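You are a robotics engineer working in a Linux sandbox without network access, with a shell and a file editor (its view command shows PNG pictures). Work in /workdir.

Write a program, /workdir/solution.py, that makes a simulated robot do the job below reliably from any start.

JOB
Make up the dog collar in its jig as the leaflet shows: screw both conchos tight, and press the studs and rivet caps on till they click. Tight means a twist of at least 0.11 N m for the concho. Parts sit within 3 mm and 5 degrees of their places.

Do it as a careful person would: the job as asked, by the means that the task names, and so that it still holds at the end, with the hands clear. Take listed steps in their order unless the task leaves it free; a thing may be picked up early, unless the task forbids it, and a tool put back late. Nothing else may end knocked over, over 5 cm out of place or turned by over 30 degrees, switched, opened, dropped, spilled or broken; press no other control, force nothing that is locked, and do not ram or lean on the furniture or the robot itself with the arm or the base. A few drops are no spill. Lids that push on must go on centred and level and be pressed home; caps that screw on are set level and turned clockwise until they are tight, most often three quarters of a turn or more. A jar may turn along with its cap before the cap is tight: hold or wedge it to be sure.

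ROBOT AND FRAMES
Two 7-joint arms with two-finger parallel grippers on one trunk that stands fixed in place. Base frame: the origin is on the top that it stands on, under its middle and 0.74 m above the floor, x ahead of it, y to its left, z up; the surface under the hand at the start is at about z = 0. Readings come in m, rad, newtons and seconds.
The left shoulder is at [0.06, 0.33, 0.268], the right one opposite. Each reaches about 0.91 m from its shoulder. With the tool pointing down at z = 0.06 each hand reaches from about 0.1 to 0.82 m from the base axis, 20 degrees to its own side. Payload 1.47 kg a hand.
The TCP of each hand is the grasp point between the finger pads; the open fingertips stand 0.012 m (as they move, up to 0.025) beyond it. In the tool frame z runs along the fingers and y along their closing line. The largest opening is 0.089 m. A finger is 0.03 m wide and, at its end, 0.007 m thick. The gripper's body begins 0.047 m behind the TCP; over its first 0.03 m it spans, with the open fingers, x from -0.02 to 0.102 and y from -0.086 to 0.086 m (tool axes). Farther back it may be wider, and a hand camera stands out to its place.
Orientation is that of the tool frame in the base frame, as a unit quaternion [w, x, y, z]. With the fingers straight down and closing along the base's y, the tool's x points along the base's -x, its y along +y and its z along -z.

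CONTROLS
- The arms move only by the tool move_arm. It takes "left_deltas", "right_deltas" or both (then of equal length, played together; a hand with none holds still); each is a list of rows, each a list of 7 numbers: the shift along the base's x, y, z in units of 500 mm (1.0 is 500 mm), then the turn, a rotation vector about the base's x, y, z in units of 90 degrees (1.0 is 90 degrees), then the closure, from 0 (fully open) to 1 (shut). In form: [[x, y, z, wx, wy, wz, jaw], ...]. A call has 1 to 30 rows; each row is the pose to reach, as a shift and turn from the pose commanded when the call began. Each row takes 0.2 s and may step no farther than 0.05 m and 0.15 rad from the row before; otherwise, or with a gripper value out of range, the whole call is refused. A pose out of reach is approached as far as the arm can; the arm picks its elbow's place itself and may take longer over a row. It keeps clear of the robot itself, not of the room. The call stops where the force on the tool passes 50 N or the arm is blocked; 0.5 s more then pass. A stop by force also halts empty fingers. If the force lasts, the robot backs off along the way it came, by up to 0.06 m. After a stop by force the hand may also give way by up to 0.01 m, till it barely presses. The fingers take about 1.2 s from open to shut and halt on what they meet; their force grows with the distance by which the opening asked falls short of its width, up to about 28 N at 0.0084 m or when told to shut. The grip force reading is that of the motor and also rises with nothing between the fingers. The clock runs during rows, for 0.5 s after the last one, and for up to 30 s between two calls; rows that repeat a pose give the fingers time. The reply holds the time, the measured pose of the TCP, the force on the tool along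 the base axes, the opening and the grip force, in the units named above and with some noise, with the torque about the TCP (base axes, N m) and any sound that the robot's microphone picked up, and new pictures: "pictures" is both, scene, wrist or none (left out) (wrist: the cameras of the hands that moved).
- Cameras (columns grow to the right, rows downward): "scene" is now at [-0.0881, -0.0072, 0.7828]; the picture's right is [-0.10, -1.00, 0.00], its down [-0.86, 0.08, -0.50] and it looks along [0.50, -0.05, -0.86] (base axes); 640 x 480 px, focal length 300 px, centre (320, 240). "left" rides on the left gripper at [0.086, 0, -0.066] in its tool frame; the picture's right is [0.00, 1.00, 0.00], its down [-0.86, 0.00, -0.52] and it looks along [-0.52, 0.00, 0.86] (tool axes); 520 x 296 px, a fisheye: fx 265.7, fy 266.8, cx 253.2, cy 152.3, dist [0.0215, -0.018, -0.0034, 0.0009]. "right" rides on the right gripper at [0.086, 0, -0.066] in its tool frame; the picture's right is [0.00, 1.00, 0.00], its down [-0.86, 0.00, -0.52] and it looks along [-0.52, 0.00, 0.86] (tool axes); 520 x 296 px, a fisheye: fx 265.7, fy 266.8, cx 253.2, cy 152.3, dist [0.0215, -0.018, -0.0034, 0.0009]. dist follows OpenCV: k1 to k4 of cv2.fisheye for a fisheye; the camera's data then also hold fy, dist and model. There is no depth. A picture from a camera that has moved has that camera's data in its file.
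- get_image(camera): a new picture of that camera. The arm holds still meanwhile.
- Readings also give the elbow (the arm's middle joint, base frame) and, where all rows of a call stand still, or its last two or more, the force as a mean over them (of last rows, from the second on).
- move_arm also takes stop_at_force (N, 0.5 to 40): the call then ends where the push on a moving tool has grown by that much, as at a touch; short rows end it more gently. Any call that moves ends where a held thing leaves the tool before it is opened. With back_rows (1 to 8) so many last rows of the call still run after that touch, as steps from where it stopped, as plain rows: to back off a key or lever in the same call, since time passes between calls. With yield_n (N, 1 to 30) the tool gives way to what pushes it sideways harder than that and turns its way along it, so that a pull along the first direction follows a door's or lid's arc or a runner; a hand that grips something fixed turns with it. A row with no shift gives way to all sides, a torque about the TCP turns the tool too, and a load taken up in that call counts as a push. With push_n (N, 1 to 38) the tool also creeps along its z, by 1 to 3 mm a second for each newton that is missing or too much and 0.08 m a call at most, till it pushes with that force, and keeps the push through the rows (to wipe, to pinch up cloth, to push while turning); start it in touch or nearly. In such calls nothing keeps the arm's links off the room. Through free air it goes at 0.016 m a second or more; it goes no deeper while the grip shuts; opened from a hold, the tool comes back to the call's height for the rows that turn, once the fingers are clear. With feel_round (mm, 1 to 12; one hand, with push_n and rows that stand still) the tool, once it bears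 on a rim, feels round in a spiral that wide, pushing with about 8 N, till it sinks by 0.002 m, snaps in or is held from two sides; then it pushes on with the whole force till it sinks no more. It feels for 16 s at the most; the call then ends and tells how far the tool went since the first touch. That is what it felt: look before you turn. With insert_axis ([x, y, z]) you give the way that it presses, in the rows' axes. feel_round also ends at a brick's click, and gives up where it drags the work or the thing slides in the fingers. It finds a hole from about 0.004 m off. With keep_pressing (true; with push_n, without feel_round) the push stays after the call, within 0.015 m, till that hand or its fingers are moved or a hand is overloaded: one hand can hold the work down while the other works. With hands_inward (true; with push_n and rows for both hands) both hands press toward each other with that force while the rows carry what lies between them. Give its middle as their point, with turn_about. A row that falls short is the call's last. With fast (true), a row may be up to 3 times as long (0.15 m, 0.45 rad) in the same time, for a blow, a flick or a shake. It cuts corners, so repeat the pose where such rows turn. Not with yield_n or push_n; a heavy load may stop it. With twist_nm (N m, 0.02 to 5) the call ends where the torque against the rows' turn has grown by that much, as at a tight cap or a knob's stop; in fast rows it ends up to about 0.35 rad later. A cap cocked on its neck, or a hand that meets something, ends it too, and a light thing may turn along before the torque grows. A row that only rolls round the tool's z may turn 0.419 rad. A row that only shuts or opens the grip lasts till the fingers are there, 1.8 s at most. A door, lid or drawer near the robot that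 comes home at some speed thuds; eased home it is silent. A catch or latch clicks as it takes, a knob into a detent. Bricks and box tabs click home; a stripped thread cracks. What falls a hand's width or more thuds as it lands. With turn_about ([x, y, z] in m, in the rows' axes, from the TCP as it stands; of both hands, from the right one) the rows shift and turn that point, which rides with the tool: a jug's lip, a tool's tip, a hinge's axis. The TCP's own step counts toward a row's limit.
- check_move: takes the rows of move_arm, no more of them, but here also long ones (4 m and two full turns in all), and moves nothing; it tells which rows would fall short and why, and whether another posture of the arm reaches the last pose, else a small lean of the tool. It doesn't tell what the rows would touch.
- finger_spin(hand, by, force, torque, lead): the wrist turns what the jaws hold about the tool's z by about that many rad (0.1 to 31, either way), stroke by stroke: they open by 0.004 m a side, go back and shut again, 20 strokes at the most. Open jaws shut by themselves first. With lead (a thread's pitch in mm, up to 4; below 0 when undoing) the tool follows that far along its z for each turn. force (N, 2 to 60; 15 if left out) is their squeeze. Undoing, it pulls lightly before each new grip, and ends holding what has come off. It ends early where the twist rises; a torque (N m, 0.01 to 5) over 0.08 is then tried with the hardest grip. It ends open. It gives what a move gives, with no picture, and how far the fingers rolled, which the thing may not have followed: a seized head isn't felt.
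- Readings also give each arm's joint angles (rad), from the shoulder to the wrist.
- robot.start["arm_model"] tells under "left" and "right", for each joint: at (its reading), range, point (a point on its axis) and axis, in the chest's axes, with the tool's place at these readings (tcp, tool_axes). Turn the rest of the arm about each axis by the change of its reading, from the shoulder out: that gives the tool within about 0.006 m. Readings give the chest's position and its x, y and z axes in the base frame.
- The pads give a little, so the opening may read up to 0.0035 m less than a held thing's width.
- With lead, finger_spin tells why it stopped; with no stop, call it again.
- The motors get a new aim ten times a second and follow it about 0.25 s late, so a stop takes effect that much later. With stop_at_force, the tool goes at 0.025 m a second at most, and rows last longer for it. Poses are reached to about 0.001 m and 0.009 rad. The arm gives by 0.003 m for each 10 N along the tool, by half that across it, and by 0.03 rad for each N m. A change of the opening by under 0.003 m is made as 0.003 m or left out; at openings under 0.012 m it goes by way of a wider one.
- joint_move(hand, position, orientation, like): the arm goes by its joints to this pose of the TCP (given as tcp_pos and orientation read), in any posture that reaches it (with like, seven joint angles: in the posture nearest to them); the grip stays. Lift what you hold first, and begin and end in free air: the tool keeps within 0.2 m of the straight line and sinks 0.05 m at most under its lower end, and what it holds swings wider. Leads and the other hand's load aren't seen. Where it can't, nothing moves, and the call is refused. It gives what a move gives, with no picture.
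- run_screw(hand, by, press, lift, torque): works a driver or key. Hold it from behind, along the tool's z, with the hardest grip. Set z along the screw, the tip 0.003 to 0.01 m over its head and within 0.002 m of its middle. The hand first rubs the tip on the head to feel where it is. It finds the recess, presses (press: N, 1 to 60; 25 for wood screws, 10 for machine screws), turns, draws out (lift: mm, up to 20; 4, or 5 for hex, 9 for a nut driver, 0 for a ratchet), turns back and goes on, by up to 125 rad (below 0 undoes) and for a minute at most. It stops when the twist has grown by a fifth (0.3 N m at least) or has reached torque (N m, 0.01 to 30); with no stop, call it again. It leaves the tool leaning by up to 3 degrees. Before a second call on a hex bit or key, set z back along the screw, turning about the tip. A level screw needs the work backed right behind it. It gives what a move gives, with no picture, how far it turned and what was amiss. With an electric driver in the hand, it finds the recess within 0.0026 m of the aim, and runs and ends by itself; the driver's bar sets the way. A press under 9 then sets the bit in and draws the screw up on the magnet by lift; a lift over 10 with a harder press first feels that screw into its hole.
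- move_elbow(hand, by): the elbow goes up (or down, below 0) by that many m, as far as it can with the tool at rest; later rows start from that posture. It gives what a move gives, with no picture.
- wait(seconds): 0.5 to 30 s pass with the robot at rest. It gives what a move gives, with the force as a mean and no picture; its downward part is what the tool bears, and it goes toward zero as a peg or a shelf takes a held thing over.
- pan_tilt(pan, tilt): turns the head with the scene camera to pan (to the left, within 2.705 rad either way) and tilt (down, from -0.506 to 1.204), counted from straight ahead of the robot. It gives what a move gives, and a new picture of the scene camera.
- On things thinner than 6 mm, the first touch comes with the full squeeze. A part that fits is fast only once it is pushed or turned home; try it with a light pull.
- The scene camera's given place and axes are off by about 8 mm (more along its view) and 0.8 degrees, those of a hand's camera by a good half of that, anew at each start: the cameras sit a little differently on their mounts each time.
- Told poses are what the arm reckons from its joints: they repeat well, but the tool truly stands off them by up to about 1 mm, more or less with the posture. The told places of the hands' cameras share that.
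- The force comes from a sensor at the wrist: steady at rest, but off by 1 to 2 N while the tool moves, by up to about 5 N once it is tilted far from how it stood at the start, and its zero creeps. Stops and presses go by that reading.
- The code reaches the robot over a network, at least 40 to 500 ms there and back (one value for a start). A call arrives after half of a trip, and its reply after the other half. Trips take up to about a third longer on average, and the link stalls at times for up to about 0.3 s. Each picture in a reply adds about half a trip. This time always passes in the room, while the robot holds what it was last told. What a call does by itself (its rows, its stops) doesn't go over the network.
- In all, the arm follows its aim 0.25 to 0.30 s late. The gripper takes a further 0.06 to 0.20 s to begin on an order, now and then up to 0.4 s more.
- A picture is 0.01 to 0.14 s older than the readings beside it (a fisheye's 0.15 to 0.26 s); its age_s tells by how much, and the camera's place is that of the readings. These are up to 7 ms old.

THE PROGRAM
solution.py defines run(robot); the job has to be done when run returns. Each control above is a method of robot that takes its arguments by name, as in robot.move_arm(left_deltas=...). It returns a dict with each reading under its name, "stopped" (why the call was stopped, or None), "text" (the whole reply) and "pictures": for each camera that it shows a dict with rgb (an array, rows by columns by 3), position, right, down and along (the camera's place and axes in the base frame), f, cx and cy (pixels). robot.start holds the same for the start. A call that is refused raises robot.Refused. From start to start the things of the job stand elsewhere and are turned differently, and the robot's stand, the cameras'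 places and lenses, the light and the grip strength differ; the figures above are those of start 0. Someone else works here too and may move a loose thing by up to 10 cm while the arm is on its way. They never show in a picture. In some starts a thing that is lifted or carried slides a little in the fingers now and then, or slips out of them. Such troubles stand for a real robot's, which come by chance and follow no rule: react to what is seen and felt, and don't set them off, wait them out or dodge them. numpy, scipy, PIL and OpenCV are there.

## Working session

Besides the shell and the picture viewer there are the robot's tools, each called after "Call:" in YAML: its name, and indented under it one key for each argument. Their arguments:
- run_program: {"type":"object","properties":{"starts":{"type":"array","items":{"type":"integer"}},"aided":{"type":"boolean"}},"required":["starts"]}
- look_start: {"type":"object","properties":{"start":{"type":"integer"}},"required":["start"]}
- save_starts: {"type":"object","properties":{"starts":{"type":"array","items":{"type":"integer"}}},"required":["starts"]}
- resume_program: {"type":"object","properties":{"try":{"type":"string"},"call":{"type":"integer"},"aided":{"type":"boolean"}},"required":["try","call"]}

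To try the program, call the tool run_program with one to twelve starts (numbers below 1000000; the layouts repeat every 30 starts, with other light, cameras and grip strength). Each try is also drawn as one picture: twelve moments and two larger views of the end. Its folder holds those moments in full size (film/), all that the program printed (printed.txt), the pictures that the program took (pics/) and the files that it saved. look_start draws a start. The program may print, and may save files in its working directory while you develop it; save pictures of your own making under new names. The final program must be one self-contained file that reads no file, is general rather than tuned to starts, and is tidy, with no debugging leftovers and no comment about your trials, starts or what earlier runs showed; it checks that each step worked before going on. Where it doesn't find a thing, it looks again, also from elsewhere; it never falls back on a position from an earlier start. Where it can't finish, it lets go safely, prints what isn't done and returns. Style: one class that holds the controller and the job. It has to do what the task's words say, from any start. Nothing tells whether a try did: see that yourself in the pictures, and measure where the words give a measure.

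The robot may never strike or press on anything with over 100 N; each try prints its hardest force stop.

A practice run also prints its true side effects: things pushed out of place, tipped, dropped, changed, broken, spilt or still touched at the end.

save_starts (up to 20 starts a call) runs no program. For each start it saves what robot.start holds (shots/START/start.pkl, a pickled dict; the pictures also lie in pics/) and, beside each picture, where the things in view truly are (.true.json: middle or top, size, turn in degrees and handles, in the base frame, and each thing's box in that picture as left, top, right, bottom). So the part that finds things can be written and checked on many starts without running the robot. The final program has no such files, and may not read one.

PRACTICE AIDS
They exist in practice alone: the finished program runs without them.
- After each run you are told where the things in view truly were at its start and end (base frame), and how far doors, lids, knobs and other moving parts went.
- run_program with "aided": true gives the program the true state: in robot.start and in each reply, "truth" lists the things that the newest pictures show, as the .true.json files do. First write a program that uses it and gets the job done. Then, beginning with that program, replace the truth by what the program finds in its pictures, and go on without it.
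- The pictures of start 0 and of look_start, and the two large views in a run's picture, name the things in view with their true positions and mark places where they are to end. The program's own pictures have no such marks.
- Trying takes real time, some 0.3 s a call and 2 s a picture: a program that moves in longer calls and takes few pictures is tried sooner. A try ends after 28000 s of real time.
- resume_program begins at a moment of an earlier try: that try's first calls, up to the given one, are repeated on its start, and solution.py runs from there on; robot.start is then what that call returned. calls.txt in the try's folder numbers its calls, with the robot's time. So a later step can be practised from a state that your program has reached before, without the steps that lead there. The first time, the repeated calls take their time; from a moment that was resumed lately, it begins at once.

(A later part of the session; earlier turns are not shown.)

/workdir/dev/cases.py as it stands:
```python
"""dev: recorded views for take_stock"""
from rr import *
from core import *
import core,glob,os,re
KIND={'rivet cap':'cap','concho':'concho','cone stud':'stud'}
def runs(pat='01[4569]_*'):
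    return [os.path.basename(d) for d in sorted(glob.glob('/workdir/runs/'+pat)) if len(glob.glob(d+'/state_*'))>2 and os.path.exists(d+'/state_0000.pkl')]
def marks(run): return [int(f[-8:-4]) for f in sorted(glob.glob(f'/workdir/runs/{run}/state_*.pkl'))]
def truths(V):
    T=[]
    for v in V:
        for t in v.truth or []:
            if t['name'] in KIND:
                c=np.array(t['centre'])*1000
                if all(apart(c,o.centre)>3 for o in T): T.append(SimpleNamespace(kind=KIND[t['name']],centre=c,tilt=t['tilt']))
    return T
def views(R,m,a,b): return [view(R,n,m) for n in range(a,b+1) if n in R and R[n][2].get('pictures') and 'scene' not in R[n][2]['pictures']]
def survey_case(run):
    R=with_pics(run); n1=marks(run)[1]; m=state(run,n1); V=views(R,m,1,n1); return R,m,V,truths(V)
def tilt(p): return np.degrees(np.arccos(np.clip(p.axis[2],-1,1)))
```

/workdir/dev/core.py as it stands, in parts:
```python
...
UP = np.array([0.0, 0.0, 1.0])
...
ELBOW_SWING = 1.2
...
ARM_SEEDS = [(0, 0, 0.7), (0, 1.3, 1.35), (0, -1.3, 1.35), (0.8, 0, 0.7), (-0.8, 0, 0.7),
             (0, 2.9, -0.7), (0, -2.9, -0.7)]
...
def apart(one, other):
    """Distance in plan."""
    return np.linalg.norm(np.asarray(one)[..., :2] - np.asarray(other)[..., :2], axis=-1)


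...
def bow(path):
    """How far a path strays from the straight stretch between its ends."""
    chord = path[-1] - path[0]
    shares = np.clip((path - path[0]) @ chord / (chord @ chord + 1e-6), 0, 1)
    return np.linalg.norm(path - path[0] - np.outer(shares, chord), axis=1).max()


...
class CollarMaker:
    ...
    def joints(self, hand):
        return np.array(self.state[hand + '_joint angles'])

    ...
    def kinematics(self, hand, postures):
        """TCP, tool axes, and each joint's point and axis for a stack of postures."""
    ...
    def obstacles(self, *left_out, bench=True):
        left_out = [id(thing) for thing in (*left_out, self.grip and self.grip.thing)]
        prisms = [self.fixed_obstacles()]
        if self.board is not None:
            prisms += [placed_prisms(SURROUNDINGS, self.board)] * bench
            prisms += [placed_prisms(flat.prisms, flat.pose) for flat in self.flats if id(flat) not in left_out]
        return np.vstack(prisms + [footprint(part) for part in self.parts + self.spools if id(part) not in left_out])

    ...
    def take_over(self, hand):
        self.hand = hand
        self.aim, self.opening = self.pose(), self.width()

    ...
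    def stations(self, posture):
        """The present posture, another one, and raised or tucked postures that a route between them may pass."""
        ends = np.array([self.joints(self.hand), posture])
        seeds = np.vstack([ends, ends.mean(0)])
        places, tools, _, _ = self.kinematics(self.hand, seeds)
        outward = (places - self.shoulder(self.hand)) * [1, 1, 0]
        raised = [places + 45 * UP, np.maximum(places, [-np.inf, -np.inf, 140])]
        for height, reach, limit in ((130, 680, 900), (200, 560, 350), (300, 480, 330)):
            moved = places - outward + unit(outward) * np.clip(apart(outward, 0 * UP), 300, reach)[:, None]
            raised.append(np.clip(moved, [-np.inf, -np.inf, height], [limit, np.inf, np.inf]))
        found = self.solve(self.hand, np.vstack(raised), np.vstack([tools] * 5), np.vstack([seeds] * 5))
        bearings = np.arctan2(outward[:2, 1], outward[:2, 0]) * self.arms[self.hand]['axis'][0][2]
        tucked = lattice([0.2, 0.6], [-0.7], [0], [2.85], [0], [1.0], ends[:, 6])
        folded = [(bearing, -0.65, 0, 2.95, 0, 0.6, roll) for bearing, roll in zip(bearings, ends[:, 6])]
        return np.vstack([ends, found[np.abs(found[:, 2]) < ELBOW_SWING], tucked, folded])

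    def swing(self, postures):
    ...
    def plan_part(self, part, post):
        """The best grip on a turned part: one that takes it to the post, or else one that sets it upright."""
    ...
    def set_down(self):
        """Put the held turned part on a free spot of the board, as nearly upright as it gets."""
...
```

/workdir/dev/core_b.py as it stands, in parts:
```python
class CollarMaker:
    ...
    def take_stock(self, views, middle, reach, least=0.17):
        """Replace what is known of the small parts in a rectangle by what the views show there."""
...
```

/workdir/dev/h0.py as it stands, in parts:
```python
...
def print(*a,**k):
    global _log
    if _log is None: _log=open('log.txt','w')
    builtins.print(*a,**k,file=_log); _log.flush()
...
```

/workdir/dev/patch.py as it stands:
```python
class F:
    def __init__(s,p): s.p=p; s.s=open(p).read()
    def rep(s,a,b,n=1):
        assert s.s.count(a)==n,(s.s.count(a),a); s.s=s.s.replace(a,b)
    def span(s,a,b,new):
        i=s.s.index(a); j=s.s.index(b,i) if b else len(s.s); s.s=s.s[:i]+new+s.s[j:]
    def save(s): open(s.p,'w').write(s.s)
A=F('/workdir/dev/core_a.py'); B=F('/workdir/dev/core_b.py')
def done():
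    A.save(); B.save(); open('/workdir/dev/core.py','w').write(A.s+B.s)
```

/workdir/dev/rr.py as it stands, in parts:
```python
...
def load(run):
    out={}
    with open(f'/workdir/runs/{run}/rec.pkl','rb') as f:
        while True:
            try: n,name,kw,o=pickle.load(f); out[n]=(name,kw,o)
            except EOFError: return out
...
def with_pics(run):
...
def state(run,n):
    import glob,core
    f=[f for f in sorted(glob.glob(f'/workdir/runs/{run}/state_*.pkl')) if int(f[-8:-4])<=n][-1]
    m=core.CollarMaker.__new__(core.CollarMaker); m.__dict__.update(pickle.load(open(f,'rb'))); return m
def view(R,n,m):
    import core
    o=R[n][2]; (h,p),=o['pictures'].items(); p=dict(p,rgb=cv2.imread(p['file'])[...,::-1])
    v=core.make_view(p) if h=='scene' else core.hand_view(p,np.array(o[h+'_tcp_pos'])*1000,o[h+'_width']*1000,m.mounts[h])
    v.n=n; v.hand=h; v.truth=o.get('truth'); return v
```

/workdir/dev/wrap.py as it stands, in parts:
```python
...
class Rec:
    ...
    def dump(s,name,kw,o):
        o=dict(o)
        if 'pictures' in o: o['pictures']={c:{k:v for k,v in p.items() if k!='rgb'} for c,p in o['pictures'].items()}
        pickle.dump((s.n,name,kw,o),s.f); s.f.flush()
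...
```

```bash
cd /workdir; sed -n 660,792p dev/core.py; paste -d'\n' dev/d1.txt dev/d2.txt | tail -26
```

```text
        self.mounts = {hand: np.zeros(6) for hand in HANDS}
        self.board = self.leaflet = self.grip = None
        self.strap = make_flat('strap', 0)
        self.flats = [self.strap, make_flat('plate', 0)]
        self.flats += [make_flat('rosette' if letter == 'B' else 'tab', y) for y, letter, _ in POSTS if letter in 'BC']
        self.posts = [SimpleNamespace(name=f'{FASTENERS[letter][0]} on post {number}', kind=FASTENERS[letter][0],
                                      seat=STRAP_TOP + FASTENERS[letter][1], place=(COLLAR[0], COLLAR[1] + y, tip),
                                      letter=letter, covered=False, done=False)
                      for number, (y, letter, tip) in enumerate(POSTS, 1)]
        self.parts, self.spools, self.troubles, self.barred = [], [], [], []
        self.clicked, self.setbacks = False, 0
        self.random = np.random.default_rng(0)

    # Readings and kinematics

    def pose(self):
        w, x, y, z = self.state[self.hand + '_orientation']
        return np.array(self.state[self.hand + '_tcp_pos']) * 1000, Rotation.from_quat([x, y, z, w]).as_matrix()

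    def joints(self, hand):
        return np.array(self.state[hand + '_joint angles'])

    def width(self):
        return self.state[self.hand + '_width'] * 1000

    def force(self):
        return np.array(self.state[self.hand + '_wrist_force'])

    def give(self):
        """How far the TCP yields to each newton, as a matrix."""
        tcp, _, points, hinges = self.kinematics(self.hand, self.joints(self.hand)[None])
        levers = np.cross(hinges[0], tcp - points[0])
        return levers.T @ levers * JOINT_COMPLIANCE + np.eye(3) * TOOL_COMPLIANCE

    def shoulder(self, hand):
        return self.chest + np.array(self.arms[hand]['point'][0]) * 1000

    def kinematics(self, hand, postures):
        """TCP, tool axes, and each joint's point and axis for a stack of postures."""
        arm = self.arms[hand]
        turn = np.tile(np.eye(3), (len(postures), 1, 1))
        shift = np.tile(self.chest, (len(postures), 1))
        points, axes = [], []
        for point, axis, angle in zip(np.array(arm['point']) * 1000, np.array(arm['axis']), (postures - arm['at']).T):
            points.append(turn @ point + shift)
            axes.append(turn @ axis)
            turn = turn @ rotation(np.outer(angle, axis))
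            shift = points[-1] - turn @ point
        tcp = turn @ (np.array(arm['tcp']) * 1000) + shift
        return tcp, turn @ np.array(arm['tool_axes']).T, np.stack(points, 1), np.stack(axes, 1)

    def solve(self, hand, positions, axes, seeds):
        """Postures for a stack of poses, the elbow as upright as the joint limits allow; NaN if none."""
        low, high = (np.array(self.arms[hand]['range']) + np.outer(JOINT_MARGINS, [1, -1])).T
        postures = np.array(seeds, float)
        for step in range(30):
            tcp, tool, points, hinges = self.kinematics(hand, postures)
            error = np.c_[(positions - tcp) / 300, Rotation.from_matrix(axes @ tool.swapaxes(1, 2)).as_rotvec()]
            jacobian = np.concatenate([np.cross(hinges, tcp[:, None] - points) / 300, hinges], 2)
            beyond = np.clip(postures, low, high) - postures
            pull, stiffness = beyond.copy(), (beyond != 0) + 1e-4
            if step < 24:
                pull[:, 2] -= 2e-3 * postures[:, 2]
                stiffness[:, 2] += 2e-3
            change = np.linalg.solve(jacobian @ jacobian.swapaxes(1, 2) + stiffness[:, None] * np.eye(7),
                                     jacobian @ error[..., None] + pull[..., None])[..., 0]
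            postures += change * np.minimum(1, 0.4 / (np.abs(change).max(1, keepdims=True) + 1e-9))
        postures[(np.abs(error).max(1) > 5e-3) | (np.abs(beyond).max(1) > 0.01)] = np.nan
        return postures

    def postures(self, hand, positions, axes):
        """The handiest posture for each pose, from which the hand can also rise, and how awkward it is."""
        positions, axes = np.asarray(positions, float), np.asarray(axes, float)
        reach = positions - 240 * axes[:, :, 2] - self.shoulder(hand)
        bearing = np.arctan2(reach[:, 1], reach[:, 0]) * self.arms[hand]['axis'][0][2]
        best, cost = np.full((len(positions), 7), np.nan), np.full(len(positions), np.inf)
        prisms = self.obstacles()
        for swing, roll, bend in ARM_SEEDS:
            todo = np.flatnonzero(cost > 0.6 if bend > 0 else np.isinf(cost) & (apart(reach, 0 * UP) < 260))
            if not len(todo):
                break
            seeds = np.tile([0.0, 0.1, swing, 2.3, roll, bend, 0.0], (len(todo), 1))
            seeds[:, 0] = bearing[todo] - swing
            _, tool, _, hinges = self.kinematics(hand, seeds)
            seeds[:, 6] = np.arctan2(np.sum(np.cross(tool[:, :, 1], axes[todo, :, 1]) * hinges[:, 6], 1),
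                                     np.sum(tool[:, :, 1] * axes[todo, :, 1], 1))
            found = self.solve(hand, positions[todo], axes[todo], seeds)
            awkward = (2 * np.abs(found[:, 2]) + 0.3 * np.abs(found[:, 4]) + 2 * np.maximum(1.2 - found[:, 3], 0)
                       + 7 * np.clip(1 - found[:, 5] / 0.2, 0, 1) + 4 * np.maximum(np.abs(found[:, 6]) - 2.7, 0))
            awkward += sum(5 * (np.abs(found - posture)[:, :6].max(1) < 0.3) for posture in self.barred)
            better = (awkward < cost[todo]) & (np.abs(found[:, 2]) < ELBOW_SWING)
            if better.any():
                risen = self.solve(hand, positions[todo[better]] + HOVER, axes[todo[better]], found[better])
                gap = self.forearm_gap(hand, found[better], prisms)
                free = (gap > 8) & np.isfinite(risen[:, 0])
                awkward[better] += np.where(free, 0.05 * np.maximum(35 - gap, 0), np.inf)
                better &= awkward < cost[todo]
            best[todo[better]], cost[todo[better]] = found[better], awkward[better]
        return best, cost

    def forearm_gap(self, hand, postures, prisms):
        """Room between the forearm and the prisms, the head's column or the other arm's base."""
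        tcp, _, points, _ = self.kinematics(hand, postures)
        forearm = np.linspace(points[:, 5], (points[:, 3] + points[:, 5]) / 2, 5, axis=1)
        links = np.concatenate([forearm, (0.7 * points[:, 5] + 0.3 * tcp)[:, None]], 1)
        other = HANDS[hand == HANDS[0]]
        outward = links - self.shoulder(other)
        from_base = np.hypot(apart(outward, 0 * UP), np.maximum(outward[..., 2], 0))
        own = np.minimum(apart(links, self.chest) - 120, from_base - PARKED_RADIUS[other])
        return np.minimum(clearance(forearm, np.full(5, 60.0), prisms), own.min(1))

    def choose(self, positions, axes, costs):
        """The hand, the index and the posture of the best of some poses, given their costs for each hand.

        After setbacks, chance has a say, so that what failed is not done the same way again.
        """
        best = (np.inf,)
        for hand in sorted(costs, key=lambda hand: hand != self.hand):
            cost = costs[hand] + self.random.exponential(0.01 + 0.4 * self.setbacks, len(positions))
            cost += 1.5 * (hand != self.hand)
            order = np.argsort(cost)[:480]
            for batch in np.array_split(order, 1 + len(order) // 80):
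                batch = batch[cost[batch] < best[0] - 0.3]
                if not len(batch):
                    break
                postures, awkward = self.postures(hand, positions[batch], axes[batch])
                total = cost[batch] + 2 * awkward + 0.3 * np.abs(np.nan_to_num(postures) - self.joints(hand)).max(1)
                if total.min() < best[0]:
                    best = total.min(), hand, batch[total.argmin()], postures[total.argmin()]
        if not np.isfinite(best[0]):
            raise RuntimeError('no hand can get there')
        return best[1:]

start220 10 55s 
start220 10 59s 
start221 10 54s 
start221 10 52s 
start222 10 64s 
start222 10 69s 
start223 10 62s 
start223 10 79s 
start224 10 46s 
start224 10 46s 
start225 10 42s GHOST stud [231. 156.] q0.21
start225 10 41s GHOST stud [231. 156.] q0.21
start226 10 49s GHOST stud [ 276. -269.] q0.17
start226 10 59s GHOST stud [ 276. -269.] q0.17
start227 10 52s 
start227 10 56s 
start228 10 61s 
start228 10 63s 
start229 10 58s 

start243 10 65s MISS stud [ 224. -450.] t90
```

```bash
cd /workdir; cat > dev/p_tmp.py <<'E'
from patch import *
B.rep("""        prisms = self.obstacles()
        for swing, roll, bend in ARM_SEEDS:
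            todo = np.flatnonzero(cost > 0.6 if bend > 0 else np.isinf(cost) & (apart(reach, 0 * UP) < 260))
""","""        prisms, side = self.obstacles(), self.wrist_side()
        for swing, roll, bend in (seed for seed in ARM_SEEDS if side * seed[2] >= 0):
            todo = np.flatnonzero(cost > 0.6 if bend > 0 or side else np.isinf(cost) & (apart(reach, 0 * UP) < 260))
""")
B.rep("""(np.abs(found[:, 2]) < ELBOW_SWING)
            if better""","""(np.abs(found[:, 2]) < ELBOW_SWING) & (side * found[:, 5] >= 0)
            if better""")
B.rep("""    def give(self):
""","""    def wrist_side(self):
        \"\"\"The sign that the wrist's bend has to keep, or 0: the wrist can't flip over with a part in the fingers.\"\"\"
        return np.sign(self.joints(self.hand)[5]) if self.grip else 0

    def give(self):
""")
B.rep("""        return np.vstack([ends, found[np.abs(found[:, 2]) < ELBOW_SWING], tucked, folded])
""","""        others = np.vstack([found[np.abs(found[:, 2]) < ELBOW_SWING], tucked, folded])
        return np.vstack([ends, others[self.wrist_side() * others[:, 5] >= 0]])
""")
done()
E
dev/py p_tmp.py; cat > dev/t_243.py <<'E'
from rr import *
from core import *
import time
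np.set_printoptions(precision=2,suppress=True,linewidth=200)
R=load('034_start243'); m=state('034_start243',649); m.state=R[657][2]; m.take_over('right'); m.robot=SimpleNamespace(Refused=KeyError)
print(m.arms['right']['range'])
part=min(m.parts,key=lambda p:apart(p.centre,[228,-441])); h,q,g=m.plan_part(part,m.posts[9]); print(h,q,g.direct,g.axis,g.centre)
m.state=R[666][2]; m.take_over('right'); m.grip=g; print(m.joints('right'))
def sw(leg):
    p,a,_,_=m.kinematics('right',leg); print('    leg',leg[-1],p[-1],'bow',round(bow(p)),'tilt',np.degrees(np.arccos(np.clip(-a[::6,2,2],-1,1))).round())
m.swing=sw
def stop(*a,**k): raise SystemExit
m.lower=stop
t=time.time()
try: m.set_down()
finally: print(time.time()-t)
E
dev/py t_243.py
```

```text
[[-3.05433, 3.05433], [-2.02458, 2.05949], [-3.05433, 3.05433], [-0.05236, 3.15905], [-3.05433, 3.05433], [-1.65806, 3.10669], [-3.05433, 3.05433]]
right [-0.14 -0.05 -0.37  2.78  3.03 -0.33  0.3 ] False [ 0.99 -0.   -0.1 ] [-6.28 -0.   21.27]
[-0.27 -0.24 -0.23  2.75  3.01 -0.53  0.28]
    leg [ 0.09 -0.13 -0.59  2.23  3.03 -0.94  0.22] [ 311.76 -492.93  200.  ] bow 7 tilt [5. 5. 5.]
    leg [ 1.34  0.3  -0.    2.88  1.06 -1.06  0.04] [348.77 -66.84 130.  ] bow 105 tilt [ 5. 20. 38. 52. 61. 63.]
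    leg [ 1.29  0.58 -0.    2.83  0.92 -1.2   0.25] [348.77 -66.84  74.06] bow 2 tilt [60. 60.]
3.5144827365875244
```

```bash
cd /workdir; sed -n 90,140p dev/wrap.py | cut -c1-220; echo '{"bad":14,"time":3000,"state":"/workdir/runs/034_start243/state_0649.pkl"}' > dev/cfg.json; sed -n 648,652p runs/034_start243/calls.txt | cut -c1-200
```

```text
        finally: log(' closed',s.robot.n,s.hand,'aim',p,'at',s.pose()[0],'x',np.round(a[:,0],2).tolist(),f'width {s.width():.1f} for {w:.1f}')
    def feel_onto(s,p,a,above,entered):
        n=s.robot.n; r=super().feel_onto(p,a,above,entered); log(' felt',s.robot.n,r,'calls',s.robot.n-n,'aim',p,'at',s.pose()[0],f'entered<{entered:.1f}','grip',s.grip and s.grip.centre); return r
    def gauge(s,e):
        h=super().gauge(e); log(' gauged',s.robot.n,f'{h-e[2]:.1f}'); return h
    def nudge(s,p):
        log(' NUDGE',s.robot.n,show(p)); super().nudge(p); log(' nudged',s.robot.n,s.pose()[0],show(p))
    def let_go(s):
        g=s.grip; p,a=s.pose(); super().let_go(); log(' let go',s.robot.n,'at',p,f'lean {np.degrees(np.arcsin(a[2,0])):.0f}',show(g.thing),'F',s.state[s.hand+'_wrist_force'])
    def take_part(s,part,post):
        super().take_part(part,post); g=s.grip; log(' holds',g.centre,np.round(g.axis,2).tolist(),'direct',g.direct,f'margin {g.margin}')
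    def press(s,post):
        c=s.clicked; s.robot.forces=[]; r=super().press(post); log(' pressed',s.robot.n,r,'covered',post.covered,'early'*c,*[np.array(f) for f in s.robot.forces if f[2]>3]); return r
CFG=json.load(open('/workdir/dev/cfg.json'))
def spy(name):
    f=getattr(core,name)
    def g(*a,**k):
        r=f(*a,**k); 
        if name=='fit_fallen': log(f'    fallen q {r[1]:.2f}',pose6(r[0]),'from',pose6(a[2]))
        if name=='fit_drawings' and sys._getframe(1).f_code.co_name not in('<genexpr>','fit_fallen'): log('    fit',*[m.tone for m in a[0]],len(a[1]),f'q {r[1]:.2f}','moved',pose6(r[0]-a[2]))
        if name=='fit_mount': log(f'    mount q {r[2]:.2f}',pose6(r[1]))
        return r
    setattr(core,name,g)
def run(robot):
    LOG[0]=open('log.txt','w'); shutil.copy('/workdir/dev/core.py','core_used.txt'); spy('fit_drawings'); spy('fit_mount'); spy('fit_fallen')
    if CFG.get('state'):
        m=Dev.__new__(Dev); m.__dict__.update(pickle.load(open(CFG['state'],'rb'))); m.__dict__.setdefault('barred',[]); m.robot=Rec(robot,int(CFG['state'][-8:-4])); m.state=robot.start; m.resumed=True; m.faults=(Runtime
    else: m=Dev(Rec(robot))
    try: exec(open(CFG['exp']).read(),dict(globals(),m=m)) if CFG.get('exp') else m.run()
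    except SystemExit: pass
    except Exception: log(traceback.format_exc()); print(traceback.format_exc()[-600:])
    log('END',m.robot.n,m.state['time'],time.process_time())
648 1673.9 s move_arm
649 1675.8 s move_arm
650 1678.8 s joint_move
651 1683.3 s joint_move
652 1684.6 s joint_move
```

Call:
resume_program:
  try: "034_start243"
  call: 649

```text
start 243: the program ran to its end; ended at 1841 s after 69 calls; force stops 0; side effects: none; picture: runs/035_start243/film.png
truly, at the start (base frame, m): tan face strap middle [0.363, -0.055, 0.024], turned -90.0 degrees; brass collar plate middle [0.288, 0.02, 0.022], turned -90.0 degrees; red rosette middle [0.288, -0.155, 0.023], turned -90.0 degrees; red rosette middle [0.288, -0.215, 0.023], turned -90.0 degrees; lead ring tab middle [0.361, 0.207, 0.036], turned -90.0 degrees; rivet cap middle [0.461, 0.203, 0.006], turned -157.0 degrees; rivet cap middle [0.413, 0.086, 0.006], turned 100.0 degrees; concho middle [0.439, -0.082, 0.007], turned 102.0 degrees; concho middle [0.395, -0.405, 0.007], turned -67.0 degrees; cone stud middle [0.426, 0.271, 0.007], turned -137.0 degrees; cone stud middle [0.408, 0.155, 0.007], turned -72.0 degrees; cone stud middle [0.305, 0.097, 0.019], turned 32.0 degrees; cone stud middle [0.271, -0.257, 0.019], turned -179.0 degrees; cone stud middle [0.224, -0.45, 0.007], turned -114.0 degrees; cone stud middle [0.319, -0.298, 0.019], turned -122.0 degrees; collar leaflet middle [0.55, -0.109, 0.133], turned -90.0 degrees
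truly, at the end (base frame, m): tan face strap middle [0.21, -0.042, 0.018], turned -90.0 degrees; brass collar plate middle [0.21, -0.043, 0.021], turned -91.0 degrees; red rosette middle [0.21, 0.054, 0.021], turned -89.0 degrees; red rosette middle [0.21, -0.139, 0.021], turned -93.0 degrees; lead ring tab middle [0.211, 0.132, 0.034], turned -90.0 degrees; rivet cap middle [0.21, -0.067, 0.028], turned 151.0 degrees; concho middle [0.21, 0.053, 0.029], turned 12.0 degrees; concho middle [0.21, -0.139, 0.029], turned -52.0 degrees; cone stud middle [0.21, 0.091, 0.029], turned 74.0 degrees; cone stud middle [0.21, 0.123, 0.033], turned 140.0 degrees; cone stud middle [0.21, -0.101, 0.029], turned -48.0 degrees; cone stud middle [0.21, -0.209, 0.029], turned 103.0 degrees; cone stud middle [0.21, -0.177, 0.029], turned 33.0 degrees; folded orange t-shirt middle [0.113, 0.716, 0.029], turned -89.0 degrees; folded orange t-shirt middle [0.13, 0.721, 0.009], turned -91.0 degrees; orange t-shirt middle [0.536, 0.753, 0.048], its own corners (two of the hem, then the upper outer ends) [[0.443, 0.745, 0.007], [0.547, 0.771, 0.006], [0.456, 0.627, 0.016], [0.468, 0.812, 0.005]], the middle of its top edge [0.646, 0.721, 0.008], 12% lying open
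The collar is made up.
```

```bash
cd /workdir; grep -v "^    fit\|register" runs/035_start243/log.txt | cut -c1-200; dev/py - <<'E'
from rr import *
np.set_printoptions(precision=2,suppress=True,linewidth=200)
R=load('035_start243'); t=R[649][2]['time']
for n in range(650,690):
    name,kw,o=R[n]
    if name=='joint_move': print(n,kw['hand'][0],(np.array(kw['position'])*1000).round(),np.array(kw['like']),'REF' if 'refused' in o else np.array(o['right_joint angles']),round(o.get('time',t)-t,1))
    t=o.get('time',t)
E
echo '{"bad":14,"time":3000}' > dev/cfg.json; paste -d'\n' dev/d1.txt dev/d2.txt | tail -26
```

```text
== 649 t=1676 cpu=1 make_room stud on post 10
== 649 t=1676 cpu=1 fasten stud on post 10
 examined 657 <stud [ 227.8 -440.9    7.1] tilt 88 az 155 q 0.43 d 0.29> 
 closed 665 right aim [ 222.6 -434.5   27.6] at [ 222.9 -434.9   27.8] x [-0.76, 0.64, -0.09] width 15.2 for 13.6
 holds [-5.8  0.  21.3] [0.99, -0.0, -0.12] direct False margin 5.0
   REFUSED 668 joint_move it found no way there; nothing moved
   REFUSED 669 joint_move it found no way there; nothing moved
 let go 675 at [348.  -66.7  40.2] lean 60 <stud [363.1 -62.7  20. ] tilt 23 az 15 q 0.43 d 0.29> F [0.2, 0.3, 0.3]
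== 677 t=1750 cpu=11 fasten stud on post 10
 examined 685 <stud [357.7 -64.2  21.1] tilt 1 az -112 q 0.36 d 0.31> 
 closed 695 left aim [357.6 -64.2  38.5] at [357.6 -64.2  38.8] x [-0.14, 0.99, 0.0] width 14.0 for 13.6
 holds [ 0.   0.  17.7] [0.0, 0.0, -1.0] direct True margin 9.0
 gauged 701 0.3
 felt 703 True calls 2 aim [ 210.6 -208.2   47.5] at [ 210.3 -209.1   48.4] entered<50.8 grip [ 0.  0. 18.]
 let go 704 at [ 210.3 -209.1   48.4] lean -0 <stud [ 210.3 -209.1   33.3] tilt 0 az 128 q 0.36 d 0.31> F [0.1, 0.5, -1.7]
 pressed 715 True covered True  [-0.1  0.   6.6] [-0.1  0.5 11.1] [-0.6  1.6 15.1] [-0.2  1.  20.3] [ 0.9 -0.6 21.5]
END 718 1841.0 16.251406432
650 r [ 232. -438.  133.] [-0.19 -0.26 -0.31  2.59  3.03 -0.8  -1.59] [-0.15 -0.26 -0.34  2.6   3.02 -0.8  -1.56] 2.9
651 r [ 313. -499.  141.] [-0.59 -0.65  0.    2.95  0.    0.6  -2.16] [-0.61 -0.65  0.03  2.95  0.03  0.6  -2.18] 4.5
652 r [ 278. -476.   80.] [-0.59 -0.45 -0.    2.95  0.    0.64 -2.16] [-0.61 -0.46  0.02  2.96  0.01  0.64 -2.16] 1.5
654 r [ 283. -466.   80.] [-0.55 -0.46 -0.    2.95  0.    0.64  2.07] [-0.56 -0.46  0.02  2.95  0.01  0.65  2.06] 6.5
656 r [ 263. -491.   80.] [-0.67 -0.47  0.    2.96  0.    0.65 -0.67] [-0.64 -0.47 -0.04  2.96 -0.03  0.65 -0.65] 4.6
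658 r [ 298. -519.  141.] [-0.67 -0.65  0.    2.95  0.    0.6  -0.65] [-0.65 -0.66 -0.03  2.95 -0.04  0.6  -0.62] 7.9
659 r [ 222. -434.  140.] [-0.34 -0.39 -0.15  2.68  3.03 -0.77  0.29] [-0.28 -0.39 -0.19  2.67  3.01 -0.78  0.32] 5.3
660 r [ 222. -434.   78.] [-0.34 -0.23 -0.17  2.75  3.03 -0.53  0.29] [-0.27 -0.23 -0.23  2.75  3.01 -0.53  0.32] 1.4
667 r [ 312. -493.  200.] [ 0.08 -0.13 -0.58  2.22  3.03 -0.94  0.25] [ 0.07 -0.12 -0.57  2.22  3.03 -0.94  0.25] 3.4
668 r [349. -67. 130.] [ 1.34  0.3  -0.    2.88  1.06 -1.06  0.04] REF 0.0
669 r [349. -67. 200.] [ 1.39 -0.02  0.    2.84  1.33 -0.94 -0.36] REF 0.0
670 r [ 301. -470.  140.] [ 0.38  0.06  0.    2.77  2.03 -0.93  0.14] [ 0.54  0.07 -0.16  2.77  2.03 -0.92  0.13] 4.1
671 r [349. -67. 130.] [ 1.34  0.3  -0.    2.88  1.06 -1.06  0.04] [ 1.31  0.3   0.03  2.88  1.07 -1.07  0.03] 2.2
672 r [349. -67.  74.] [ 1.29  0.58  0.    2.83  0.92 -1.2   0.25] [ 1.28  0.59  0.01  2.83  0.93 -1.21  0.25] 1.5
678 r [348. -67. 130.] [ 1.34  0.29  0.    2.89  1.06 -1.06  0.04] [ 1.3   0.29  0.04  2.89  1.06 -1.07  0.03] 1.9
679 r [318.  12. 200.] [ 0.93 -0.36 -0.    2.67 -0.16  0.38  1.53] [ 0.9  -0.36  0.04  2.67 -0.14  0.38  1.52] 2.8
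680 r [302. -57.  88.] [ 0.84 -0.1  -0.    2.61  0.    0.63  1.89] [ 0.79 -0.1   0.06  2.61  0.01  0.63  1.88] 1.5
682 r [358.  -2.  88.] [ 0.83  0.13 -0.    2.32  0.    0.68  1.36] [ 0.78  0.14  0.06  2.32 -0.01  0.69  1.36] 2.0
684 r [313. -28.  88.] [ 0.87 -0.01 -0.    2.5   0.    0.65 -0.7 ] [ 0.69 -0.01  0.18  2.51  0.    0.64 -0.7 ] 3.7
686 r [ 394. -337.  185.] [ 0.   -0.41  0.    2.57 -0.04  0.98 -0.66] [ 0.01 -0.41 -0.01  2.57 -0.04  0.98 -0.66] 6.3
687 r [ 218. -522.  250.] [-0.88 -0.82 -0.    2.64 -0.    1.32 -0.7 ] [-0.87 -0.82 -0.01  2.64 -0.    1.32 -0.7 ] 3.0
688 r [-332. -688.  365.] [-2.4   0.2  -0.    1.4  -0.    1.54 -0.7 ] [-2.32  0.2  -0.09  1.4   0.02  1.54 -0.71] 3.0
689 l [441. 322. 208.] [ 0.02 -0.27 -0.    2.38  0.    1.03  2.13] [-2.32  0.2  -0.09  1.4   0.02  1.54 -0.71] 3.0
start228 10 61s 
start228 10 63s 
start229 10 58s 
start229 10 67s 
start243 10 65s MISS stud [ 224. -450.] t90
start243 10 66s MISS stud [ 224. -450.] t90
start183 10 68s 
start183 10 60s 
start187 10 64s 
start187 10 65s 
start189 10 60s MISS stud [451. 252.] t90 | GHOST stud [ 406. -217.] q0.22
start189 10 52s MISS stud [451. 252.] t90 | GHOST stud [ 406. -217.] q0.22
start193 10 55s GHOST stud [ 126. -317.] q0.17
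start193 10 72s GHOST stud [ 126. -317.] q0.17
start200 10 76s 
start200 10 86s 
start201 10 73s 
start201 10 68s 
start202 10 55s GHOST stud [ 455. -187.] q0.22
start202 10 58s GHOST stud [406. -16.] q0.27 | GHOST stud [ 455. -187.] q0.22
start204 10 53s 
start204 10 63s 
start205 10 68s 
start205 10 69s 
start206 10 57s GHOST stud [482. 197.] q0.26
start206 10 60s GHOST stud [482. 197.] q0.26
```

```bash
cd /workdir; cat > dev/t_exa.py <<'E'
"""dev: take_stock on the first three views of each fetch"""
from cases import *
import importlib,time
mod=importlib.import_module(sys.argv[1]); out={}; t=time.process_time()
for run in runs('034_*'):
    R=with_pics(run); n0=0; L=open(f'/workdir/runs/{run}/log.txt').read().split('\n== ')
    for blk in L[1:]:
        head=blk.split('\n')[0]; n0=int(head.split()[0])
        if not ('examined' in blk or 'not where it was expected' in blk) or n0>720: continue
        ns=[n for n in range(n0+1,n0+14) if n in R and R[n][2].get('pictures')][:3]
        m=state(run,n0); m.__class__=mod.CollarMaker; V=[view(R,n,m) for n in ns]
        if len(V)<3 or max(v.tcp[2] for v in V)>110: continue
        mid=np.mean([v.tcp for v in V],0); P=min(m.parts,key=lambda p:apart(p.centre,mid)+1e3*(p.kind not in head and 'make_room' not in head)).centre
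        m.take_stock(V,P,(45,45))
        out[run,n0]=(P,[(p.kind,p.centre.round(),round(tilt(p)),round(p.quality,2)) for p in m.parts if (np.abs(p.centre-P)[:2]<=50).all()])
pickle.dump(out,open(f'exa_{sys.argv[1]}.pkl','wb')); print(len(out),time.process_time()-t)
E
(dev/py t_exa.py core_old > dev/d1.txt 2>&1 &) ; dev/py t_exa.py core; sleep 20; cat dev/d1.txt
```

```text
199 183.729355101
199 187.86733463500002
```

```bash
cd /workdir; dev/py - <<'E'
import pickle,numpy as np
a=pickle.load(open('exa_core_old.pkl','rb')); b=pickle.load(open('exa_core.pkl','rb')); n=0
f=lambda L:' '.join(f'{k}{c[:2].astype(int)}t{t}q{q}' for k,c,t,q in L)
for k in a:
    A,B=a[k][1],b[k][1]
    same=len(A)==len(B) and all(any(x[0]==y[0] and np.abs(x[1]-y[1]).max()<=2 and abs(x[2]-y[2])<15 for y in B) for x in A)
    if not same: print(k[0][9:],k[1],a[k][0][:2].round(),'OLD',f(A),'NEW',f(B))
E
```

```text
224 121 [330. 211.] OLD  NEW cap[330 211]t0q0.71
226 215 [ 377. -331.] OLD stud[ 411 -289]t91q0.53 NEW stud[ 411 -289]t91q0.53 concho[ 377 -330]t1q0.68
226 708 [ 377. -321.] OLD stud[ 412 -289]t90q0.61 NEW stud[ 412 -289]t90q0.61 concho[ 377 -330]t0q0.76
226 720 [ 377. -330.] OLD stud[ 411 -289]t90q0.52 NEW stud[ 411 -289]t90q0.52 concho[ 377 -330]t1q0.77
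228 358 [ 288. -270.] OLD stud[ 289 -270]t1q0.5 concho[ 261 -283]t90q0.29 NEW stud[ 252 -281]t126q0.33 stud[ 289 -270]t1q0.5
243 649 [ 228. -441.] OLD stud[ 228 -441]t90q0.36 NEW stud[ 228 -441]t90q0.36 stud[ 191 -398]t119q0.26
```

```bash
cd /workdir; f(){ grep -B$3 -A$4 "SETBACK $2" runs/034_start$1/log.txt | grep -v "register\|make_room" | cut -c1-210; echo; }; f 221 553 8 14; f 221 719 6 5; f 223 87 12 16; f 228 443 8 14
```

```text
 closed 534 right aim [320.5  45.6  38.4] at [320.8  46.   38.5] x [0.56, 0.83, 0.0] width 13.9 for 13.6
 holds [-0.5  0.  17.4] [0.0, 0.0, -1.0] direct True margin 9.0
    fit bright 1 q 1.30 moved [-0.5  1.  -0.2] [-0.3  0.   0. ]
 gauged 540 0.5
 felt 542 True calls 2 aim [260.6 -34.8  47.4] at [260.9 -34.6  50.1] entered<50.7 grip [-0.4  0.  17.9]
 let go 543 at [260.9 -34.6  50.1] lean 0 <stud [260.9 -35.   33.3] tilt 0 az 0 q 0.38 d 0.28> F [0.3, -0.2, 0.7]
 pressed 547 False covered False 
!! SETBACK 553 fasten the stud on post 4 is not fast
== 553 t=1401 cpu=168 fasten stud on post 4
 examined 559 <stud [259.7 -49.9  26.8] tilt 90 az -87 q 0.35 d 0.53> 
 closed 565 right aim [259.2 -43.6  50. ] at [259.3 -44.1  50.3] x [0.05, -0.94, -0.34] width 13.9 for 13.6
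 holds [14.   0.  19.9] [0.94, 0.0, -0.35] direct False margin 9.0
 let go 570 at [323.2 -98.   42.6] lean -20 <stud [329.6 -98.   20. ] tilt 90 az -0 q 0.35 d 0.53> F [0.8, -0.1, 0.4]
== 571 t=1447 cpu=174 fasten stud on post 4
 examined 577 <stud [329.4 -97.5  18.8] tilt 90 az 1 q 0.60 d 0.43> 
 closed 583 right aim [335.3 -97.5  39.7] at [335.3 -97.2  39.6] x [1.0, 0.01, 0.0] width 13.9 for 13.6
 holds [-6.3  0.  20.8] [1.0, -0.0, -0.0] direct False margin 9.0
 let go 588 at [413.7 -48.2  36.8] lean 68 <stud [413.7 -65.2  20. ] tilt 22 az -91 q 0.60 d 0.43> F [0.1, -0.1, 0.9]
== 590 t=1493 cpu=179 fasten stud on post 4
 examined 596 <stud [413.4 -61.   21. ] tilt 0 az 90 q 0.37 d 0.26> 
 closed 602 right aim [413.4 -60.8  38.4] at [413.3 -60.9  38.1] x [0.26, 0.97, 0.0] width 13.7 for 13.6
 holds [ 0.1  0.  17.1] [0.0, 0.0, -1.0] direct True margin 9.0

== 697 t=1735 cpu=206 fasten stud on post 9
 examined 704 <stud [425.2 -61.2  21. ] tilt 0 az -50 q 0.44 d 0.24> 
 closed 714 left aim [424.7 -60.8  38.4] at [424.8 -61.2  38.3] x [-0.99, -0.17, 0.0] width 13.7 for 13.6
 holds [ 0.   0.  17.3] [0.0, 0.0, -1.0] direct True margin 9.0
    fit bright 1 q 1.32 moved [-0.4  0.3  0.3] [-0.1  0.   0. ]
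!! SETBACK 719 fasten put_on gauge gauge the post is not to be felt
 let go 724 at [ 316.8 -128.8   38.3] lean 0 <stud [ 316.8 -128.9   20. ] tilt 0 az 60 q 0.44 d 0.24> F [0.2, -1.0, 1.2]
== 726 t=1798 cpu=211 fasten stud on post 9
 examined 732 <stud [ 316.9 -128.9   21.3] tilt 2 az -131 q 0.35 d 0.19> 
 closed 738 left aim [ 317.  -128.7   38.7] at [ 316.8 -128.9   38.8] x [1.0, 0.08, 0.0] width 13.9 for 13.6
 holds [ 0.2  0.  17.5] [0.0, 0.0, -1.0] direct True margin 9.0

== 68 t=163 cpu=98 lay plate
    fit yellow 1 q 0.78 moved [ 0.3 -0.1  0. ] [-0.2  0.   0. ]
 closed 74 right aim [288.6 -30.6  36.4] at [288.4 -30.2  36.6] x [1.0, -0.01, 0.0] width 71.9 for 72.6
 holds plate [ 0.2  0.  13.6] w 73 sink 2.5 lean 0.0 margin 9.0 direct True [0.0, 0.0, -1.0]
    fit yellow 1 q 0.32 moved [0.6 0.1 0. ] [0.2 0.  0. ]
    fit bright 1 q 1.11 moved [-0.2 -0.1 -0.3] [-0.  0.  0.]
 felt 81 True calls 2 aim [209.8 -93.4  39.1] at [209.5 -93.5  38.9] entered<40.6 grip [ 0.2  0.  13.6]
 let go 82 at [209.5 -93.5  38.9] lean 0 plate F [0.1, 0.3, 0.2]
    fit yellow 2 q 0.69 moved [-0.1  0.  -1.2] [ 0.1 -0.8 -2.9]
    fit bright 2 q 1.21 moved [ 0.5 -0.2  0.1] [0.1 0.  0. ]
!! SETBACK 87 lay the plate is not seated
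== 87 t=194 cpu=101 lay plate
    fallen q 0.82 [209.6 -93.5  22. ] [-0.7  0.   0. ] from [ 207.8 -106.9   20. ] [-8.1  0.   0. ]
 found 97 plate [209.6 -93.5  22. ] [-0.7  0.   0. ] 
    fit bright 5 q 1.27 moved [0.1 0.1 0.3] [-0.1  0.   0. ]
== 97 t=212 cpu=105 fasten cap on post 5
 examined 103 <cap [ 307.3 -107.8   18. ] tilt 0 az -78 q 0.71 d 0.56> 
 closed 109 right aim [ 307.1 -107.5   38.4] at [ 306.8 -107.6   38.6] x [0.21, -0.98, 0.0] width 12.8 for 12.6
 holds [-0.   0.  20.6] [0.0, 0.0, -1.0] direct True margin 9.0
    fit bright 1 q 1.28 moved [-0.3  0.4  0.2] [0.2 0.  0. ]
 gauged 115 0.3
 felt 117 True calls 2 aim [210.3 -69.8  49.4] at [210.1 -69.9  49.8] entered<52.9 grip [-0.5  0.  20.9]
 let go 118 at [210.1 -69.9  49.8] lean -0 <cap [210.1 -69.3  24.5] tilt 0 az -90 q 0.71 d 0.56> F [0.0, 0.0, -0.1]
 pressed 129 True covered True  [0.4 0.1 3.8] [-0.5  0.5  7.6] [-0.5 -0.2 13.6] [ 0.3  0.3 15.1] [ 0.7 -0.5 21.5] [ 0.1  2.5 21.9]

 closed 424 left aim [305.9 -75.2  38.5] at [306.1 -75.1  38.4] x [0.84, -0.54, 0.0] width 13.9 for 13.6
 holds [-0.1  0.  17.3] [0.0, 0.0, -1.0] direct True margin 9.0
    fit bright 1 q 1.35 moved [0.4 0.1 0.7] [-0.  0.  0.]
 gauged 430 0.2
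 felt 432 True calls 2 aim [ 210.8 -100.2   47. ] at [ 210.9 -100.4   49.8] entered<50.3 grip [ 0.   0.  17.5]
 let go 433 at [ 210.9 -100.4   49.8] lean 0 <stud [ 210.9 -100.4   33.3] tilt 0 az 0 q 0.45 d 0.48> F [-0.4, -0.4, 1.1]
 pressed 437 False covered False 
!! SETBACK 443 fasten the stud on post 7 is not fast
== 443 t=1067 cpu=138 fasten stud on post 7
 examined 449 <stud [ 205.9 -114.3   26.9] tilt 89 az -97 q 0.69 d 0.25> 
 closed 455 left aim [ 206.7 -112.1   50.5] at [ 206.8 -112.2   50.4] x [0.1, 0.86, 0.5] width 13.9 for 13.6
 holds [-13.8   0.   19.2] [-0.86, 0.0, -0.51] direct False margin 9.0
 let go 460 at [269.  -76.4  43.2] lean 32 <stud [268.3 -77.7  20. ] tilt 91 az -120 q 0.69 d 0.25> F [-0.3, -0.3, 1.2]
== 461 t=1107 cpu=144 fasten stud on post 7
 examined 467 <stud [269.3 -78.6  18.8] tilt 90 az -121 q 0.55 d 0.40> 
 closed 473 left aim [266.1 -83.2  39.7] at [266.  -82.7  39.4] x [-0.51, -0.86, 0.0] width 13.9 for 13.6
 holds [-5.8 -0.  20.6] [1.0, -0.0, -0.0] direct False margin 9.0
 let go 479 at [303.8 -66.   35.8] lean 68 <stud [291.9 -78.   20. ] tilt 22 az -135 q 0.55 d 0.40> F [-0.2, -0.9, 0.6]
== 481 t=1148 cpu=149 fasten stud on post 7
 examined 488 <stud [294.7 -75.1  21. ] tilt 0 az -83 q 0.43 d 0.17> 
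 closed 494 left aim [294.2 -75.1  38.4] at [294.3 -75.1  38.3] x [0.79, -0.62, 0.0] width 13.9 for 13.6
 holds [-0.   0.  17.3] [0.0, 0.0, -1.0] direct True margin 9.0
```

```bash
cd /workdir; cat > dev/t_in.py <<'E'
import re,glob,os,numpy as np
out={}
for d in sorted(glob.glob('/workdir/runs/0[123]*')):
    run=os.path.basename(d)
    if run<'019' or not os.path.exists(d+'/log.txt'): continue
    for blk in open(d+'/log.txt').read().split('\n== ')[1:]:
        head=blk.split('\n')[0]; g=re.search(r'fasten (\w+) on post (\d+)',head)
        F=re.findall(r'felt (\d+) True calls (\d+) aim \[([^\]]*)\] at \[([^\]]*)\] entered<([\d.]+)',blk)
        if not g or not F: continue
        n,c,aim,at,ent=F[-1]; dz=float(at.split()[2])-float(aim.split()[2]); below=float(ent)-float(at.split()[2])
        ok='SETBACK' not in blk
        out.setdefault(g[1]+('1' if g[2]=='1' else ''),[]).append((round(dz,1),round(below,1),ok,run,n,c))
for k,v in out.items():
    print(k,len(v),'ok dz',np.percentile([x[0] for x in v if x[2]],[0,10,50,90,97,100]).round(1))
    print('   high:',[(x[0],x[1],x[2],x[3][:3]+x[3][9:],x[4],x[5]) for x in sorted(v,reverse=True) if x[0]>1.7 or not x[2]])
E
dev/py t_in.py
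```

```text
cap 89 ok dz [0.  0.3 0.5 0.7 1.4 2.5]
   high: [(2.5, 1.0, True, '030187', '158', '2'), (2.5, 1.0, True, '01971', '151', '2'), (2.4, 1.1, True, '021133', '186', '2')]
concho 89 ok dz [0.7 0.9 1.1 1.3 1.4 1.7]
   high: []
stud1 44 ok dz [-0.2 -0.1  0.3  2.2  2.4  2.5]
   high: [(2.6, 0.4, False, '021135', '329', '2'), (2.5, 0.5, True, '019102', '354', '2'), (2.4, 0.6, True, '01987', '370', '2'), (2.3, 0.7, True, '021130', '331', '2'), (2.3, 0.7, True, '021124', '337', '2'), (2.2, 0.8, True, '021134', '307', '2'), (2.0, 1.0, True, '021126', '336', '2'), (2.0, 1.0, True, '01988', '346', '2'), (1.9, 1.1, True, '034224', '343', '2'), (1.9, 1.1, True, '020125', '304', '2'), (1.8, 1.2, True, '021135', '398', '2'), (1.8, 1.2, True, '01968', '309', '2')]
stud 220 ok dz [-0.1  0.1  0.4  1.8  2.6  3.1]
   high: [(3.1, 0.2, True, '034223', '511', '2'), (2.9, 0.4, True, '030201', '508', '2'), (2.9, 0.4, True, '021133', '535', '2'), (2.9, 0.4, False, '021123', '694', '2'), (2.8, 0.5, True, '021130', '646', '2'), (2.8, 0.5, False, '034228', '432', '2'), (2.7, 0.6, True, '030201', '625', '2'), (2.7, 0.6, False, '034221', '542', '2'), (2.6, 0.7, True, '034220', '416', '2'), (2.6, 0.7, True, '021127', '526', '2'), (2.6, 0.7, True, '021124', '607', '2'), (2.5, 0.8, True, '034224', '457', '2'), (2.5, 0.8, True, '030202', '572', '2'), (2.5, 0.8, True, '030193', '545', '2'), (2.5, 0.8, True, '030187', '531', '2'), (2.4, 0.9, True, '034221', '469', '2'), (2.4, 0.9, True, '021133', '480', '2'), (2.3, 1.0, True, '034224', '582', '2'), (2.3, 1.0, True, '030189', '482', '2'), (2.1, 1.2, True, '021127', '419', '2'), (2.0, 1.3, True, '030193', '677', '2'), (2.0, 1.3, True, '01971', '692', '2'), (1.9, 1.4, True, '034224', '411', '2'), (1.9, 1.4, True, '030189', '609', '2'), (1.9, 1.4, True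, '021121', '591', '8')]
```

```bash
cd /workdir; dev/py rr.py 034_start221 540-543 | cut -c1-200; dev/py rr.py 034_start228 430-433 | cut -c1-200; dev/py rr.py 034_start223 510-512| cut -c1-200; dev/py rr.py 034_start220 415-417| cut -c1-200;  dev/py rr.py 034_start224 456-458| cut -c1-200; grep "felt" runs/034_start224/log.txt | tail -7 | cut -c1-150
```

```text
540 1375.6 r move_ 2r[0. 0. 2.5] p[265.3 -34.6 54.4] F[0.3 -0.1 0.7] w13.9 g27.9 
541 1376.8 r move_ 1r[-4.7 -0.3 -0.5] {'stop_at_force': 6} p[260.4 -34.8 54.1] F[0.1 -0.4 0.5] w13.9 g28.2 
542 1378.8 r move_ 7r[0.2 -0. -6.8] {'stop_at_force': 4.5} p[260.9 -34.6 50.1] F[0.3 -0.5 1.1] w13.9 g28.2 stopped in row 6 (right hand): the force on the tool changed by as muc
543 1380.7 r move_ 4r[0. 0. 0.] p[260.9 -34.6 50.1] F[0.3 -0.2 0.7] w22.8 g0.0 

430 1043.2 l move_ 2r[0. 0. 2.5] p[205.7 -100.4  53.9] F[-0.3 -0.7 0.5] w13.9 g28.5 
431 1044.1 l move_ 1r[4.9 0.3 -0.5] {'stop_at_force': 6} p[211.3 -100.3  53.8] F[-0.7 -0.4 0.8] w13.9 g27.6 
432 1046.2 l move_ 7r[-0.5 0.1 -6.8] {'stop_at_force': 4.5} p[210.9 -100.4  49.8] F[-0.6 -0.1 1.1] w13.9 g27.8 stopped in row 7 (left hand): the force on the tool changed by as much
433 1048.1 l move_ 4r[0. 0. 0.] p[210.9 -100.3  49.8] F[-0.4 -0.4 1.1] w22.8 g0.1 

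510 1202.3 l move_ 1r[4.5 -0.7 -0.5] {'stop_at_force': 6} p[209.2 -152.  53.3] F[-0.5 -0.3 -0.1] w13.6 g27.7 
511 1204.4 l move_ 7r[0.2 0.5 -6.8] {'stop_at_force': 4.5} p[209.9 -151.4  49.6] F[-0.8 0.5 0.2] w13.6 g28.3 stopped in row 7 (left hand): the force on the tool changed by as much
512 1206.0 l move_ 4r[0. 0. 0.] p[209.9 -151.4  49.6] F[-0.5 0.2 0.2] w22.9 g0.1 

415 991.1 r move_ 2r[-5.1 -0.4 -0.5] {'stop_at_force': 6} p[260.1 40.2 53.7] F[-0.6 0.3 -0.3] w13.9 g27.7 
416 993.5 r move_ 7r[0.3 -0.2 -6.8] {'stop_at_force': 4.5} p[260.3 39.9 49.4] F[-0.7 0.7 -0.2] w13.9 g27.8 stopped in row 7 (right hand): the force on the tool changed by as muc
417 995.1 r move_ 4r[0. 0. 0.] p[260.3 39.8 49.4] F[-0.5 0.3 -0.3] w22.4 g0.0 

456 1060.4 r move_ 1r[-4.9 -0.1 -0.5] {'stop_at_force': 6} p[260.5 64.4 53.9] F[0. 0.1 0.6] w13.9 g27.8 
457 1062.5 r move_ 7r[0.4 0.1 -6.8] {'stop_at_force': 4.5} p[260.7 64.7 50. ] F[-0.6 0.  1.4] w13.9 g28.2 stopped in row 7 (right hand): the force on the tool changed by as muc
458 1064.3 r move_ 4r[0. 0. 0.] p[260.7 64.7 50. ] F[0. 0. 1.1] w22.8 g0.1 

 felt 278 True calls 2 aim [260.4 181.2  45.4] at [260.2 182.   46.2] entered<46.9 grip [-0.9 -1.9 17.9]
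 felt 343 True calls 2 aim [260.2 173.8  51.2] at [259.6 173.5  53.1] entered<54.2 grip [-0.6  0.  17.7]
 felt 411 True calls 2 aim [260.4 141.4  47.1] at [260.  140.9  49. ] entered<50.4 grip [-0.1  0.  17.6]
 felt 457 True calls 2 aim [261.   64.4  47.5] at [260.7  64.7  50. ] entered<50.8 grip [ 0.2  0.  18. ]
 felt 510 True calls 2 aim [260.4 -50.2  47.6] at [260.2 -50.2  48.2] entered<50.9 grip [-0.7  0.  18.1]
 felt 582 True calls 2 aim [ 261.3 -126.9   47.6] at [ 261.1 -127.    49.9] entered<50.9 grip [-0.2  0.  18.1]
 felt 639 True calls 2 aim [ 260.5 -158.5   46.6] at [ 260.7 -158.5   46.8] entered<49.9 grip [-0.   0.  17.1]
```

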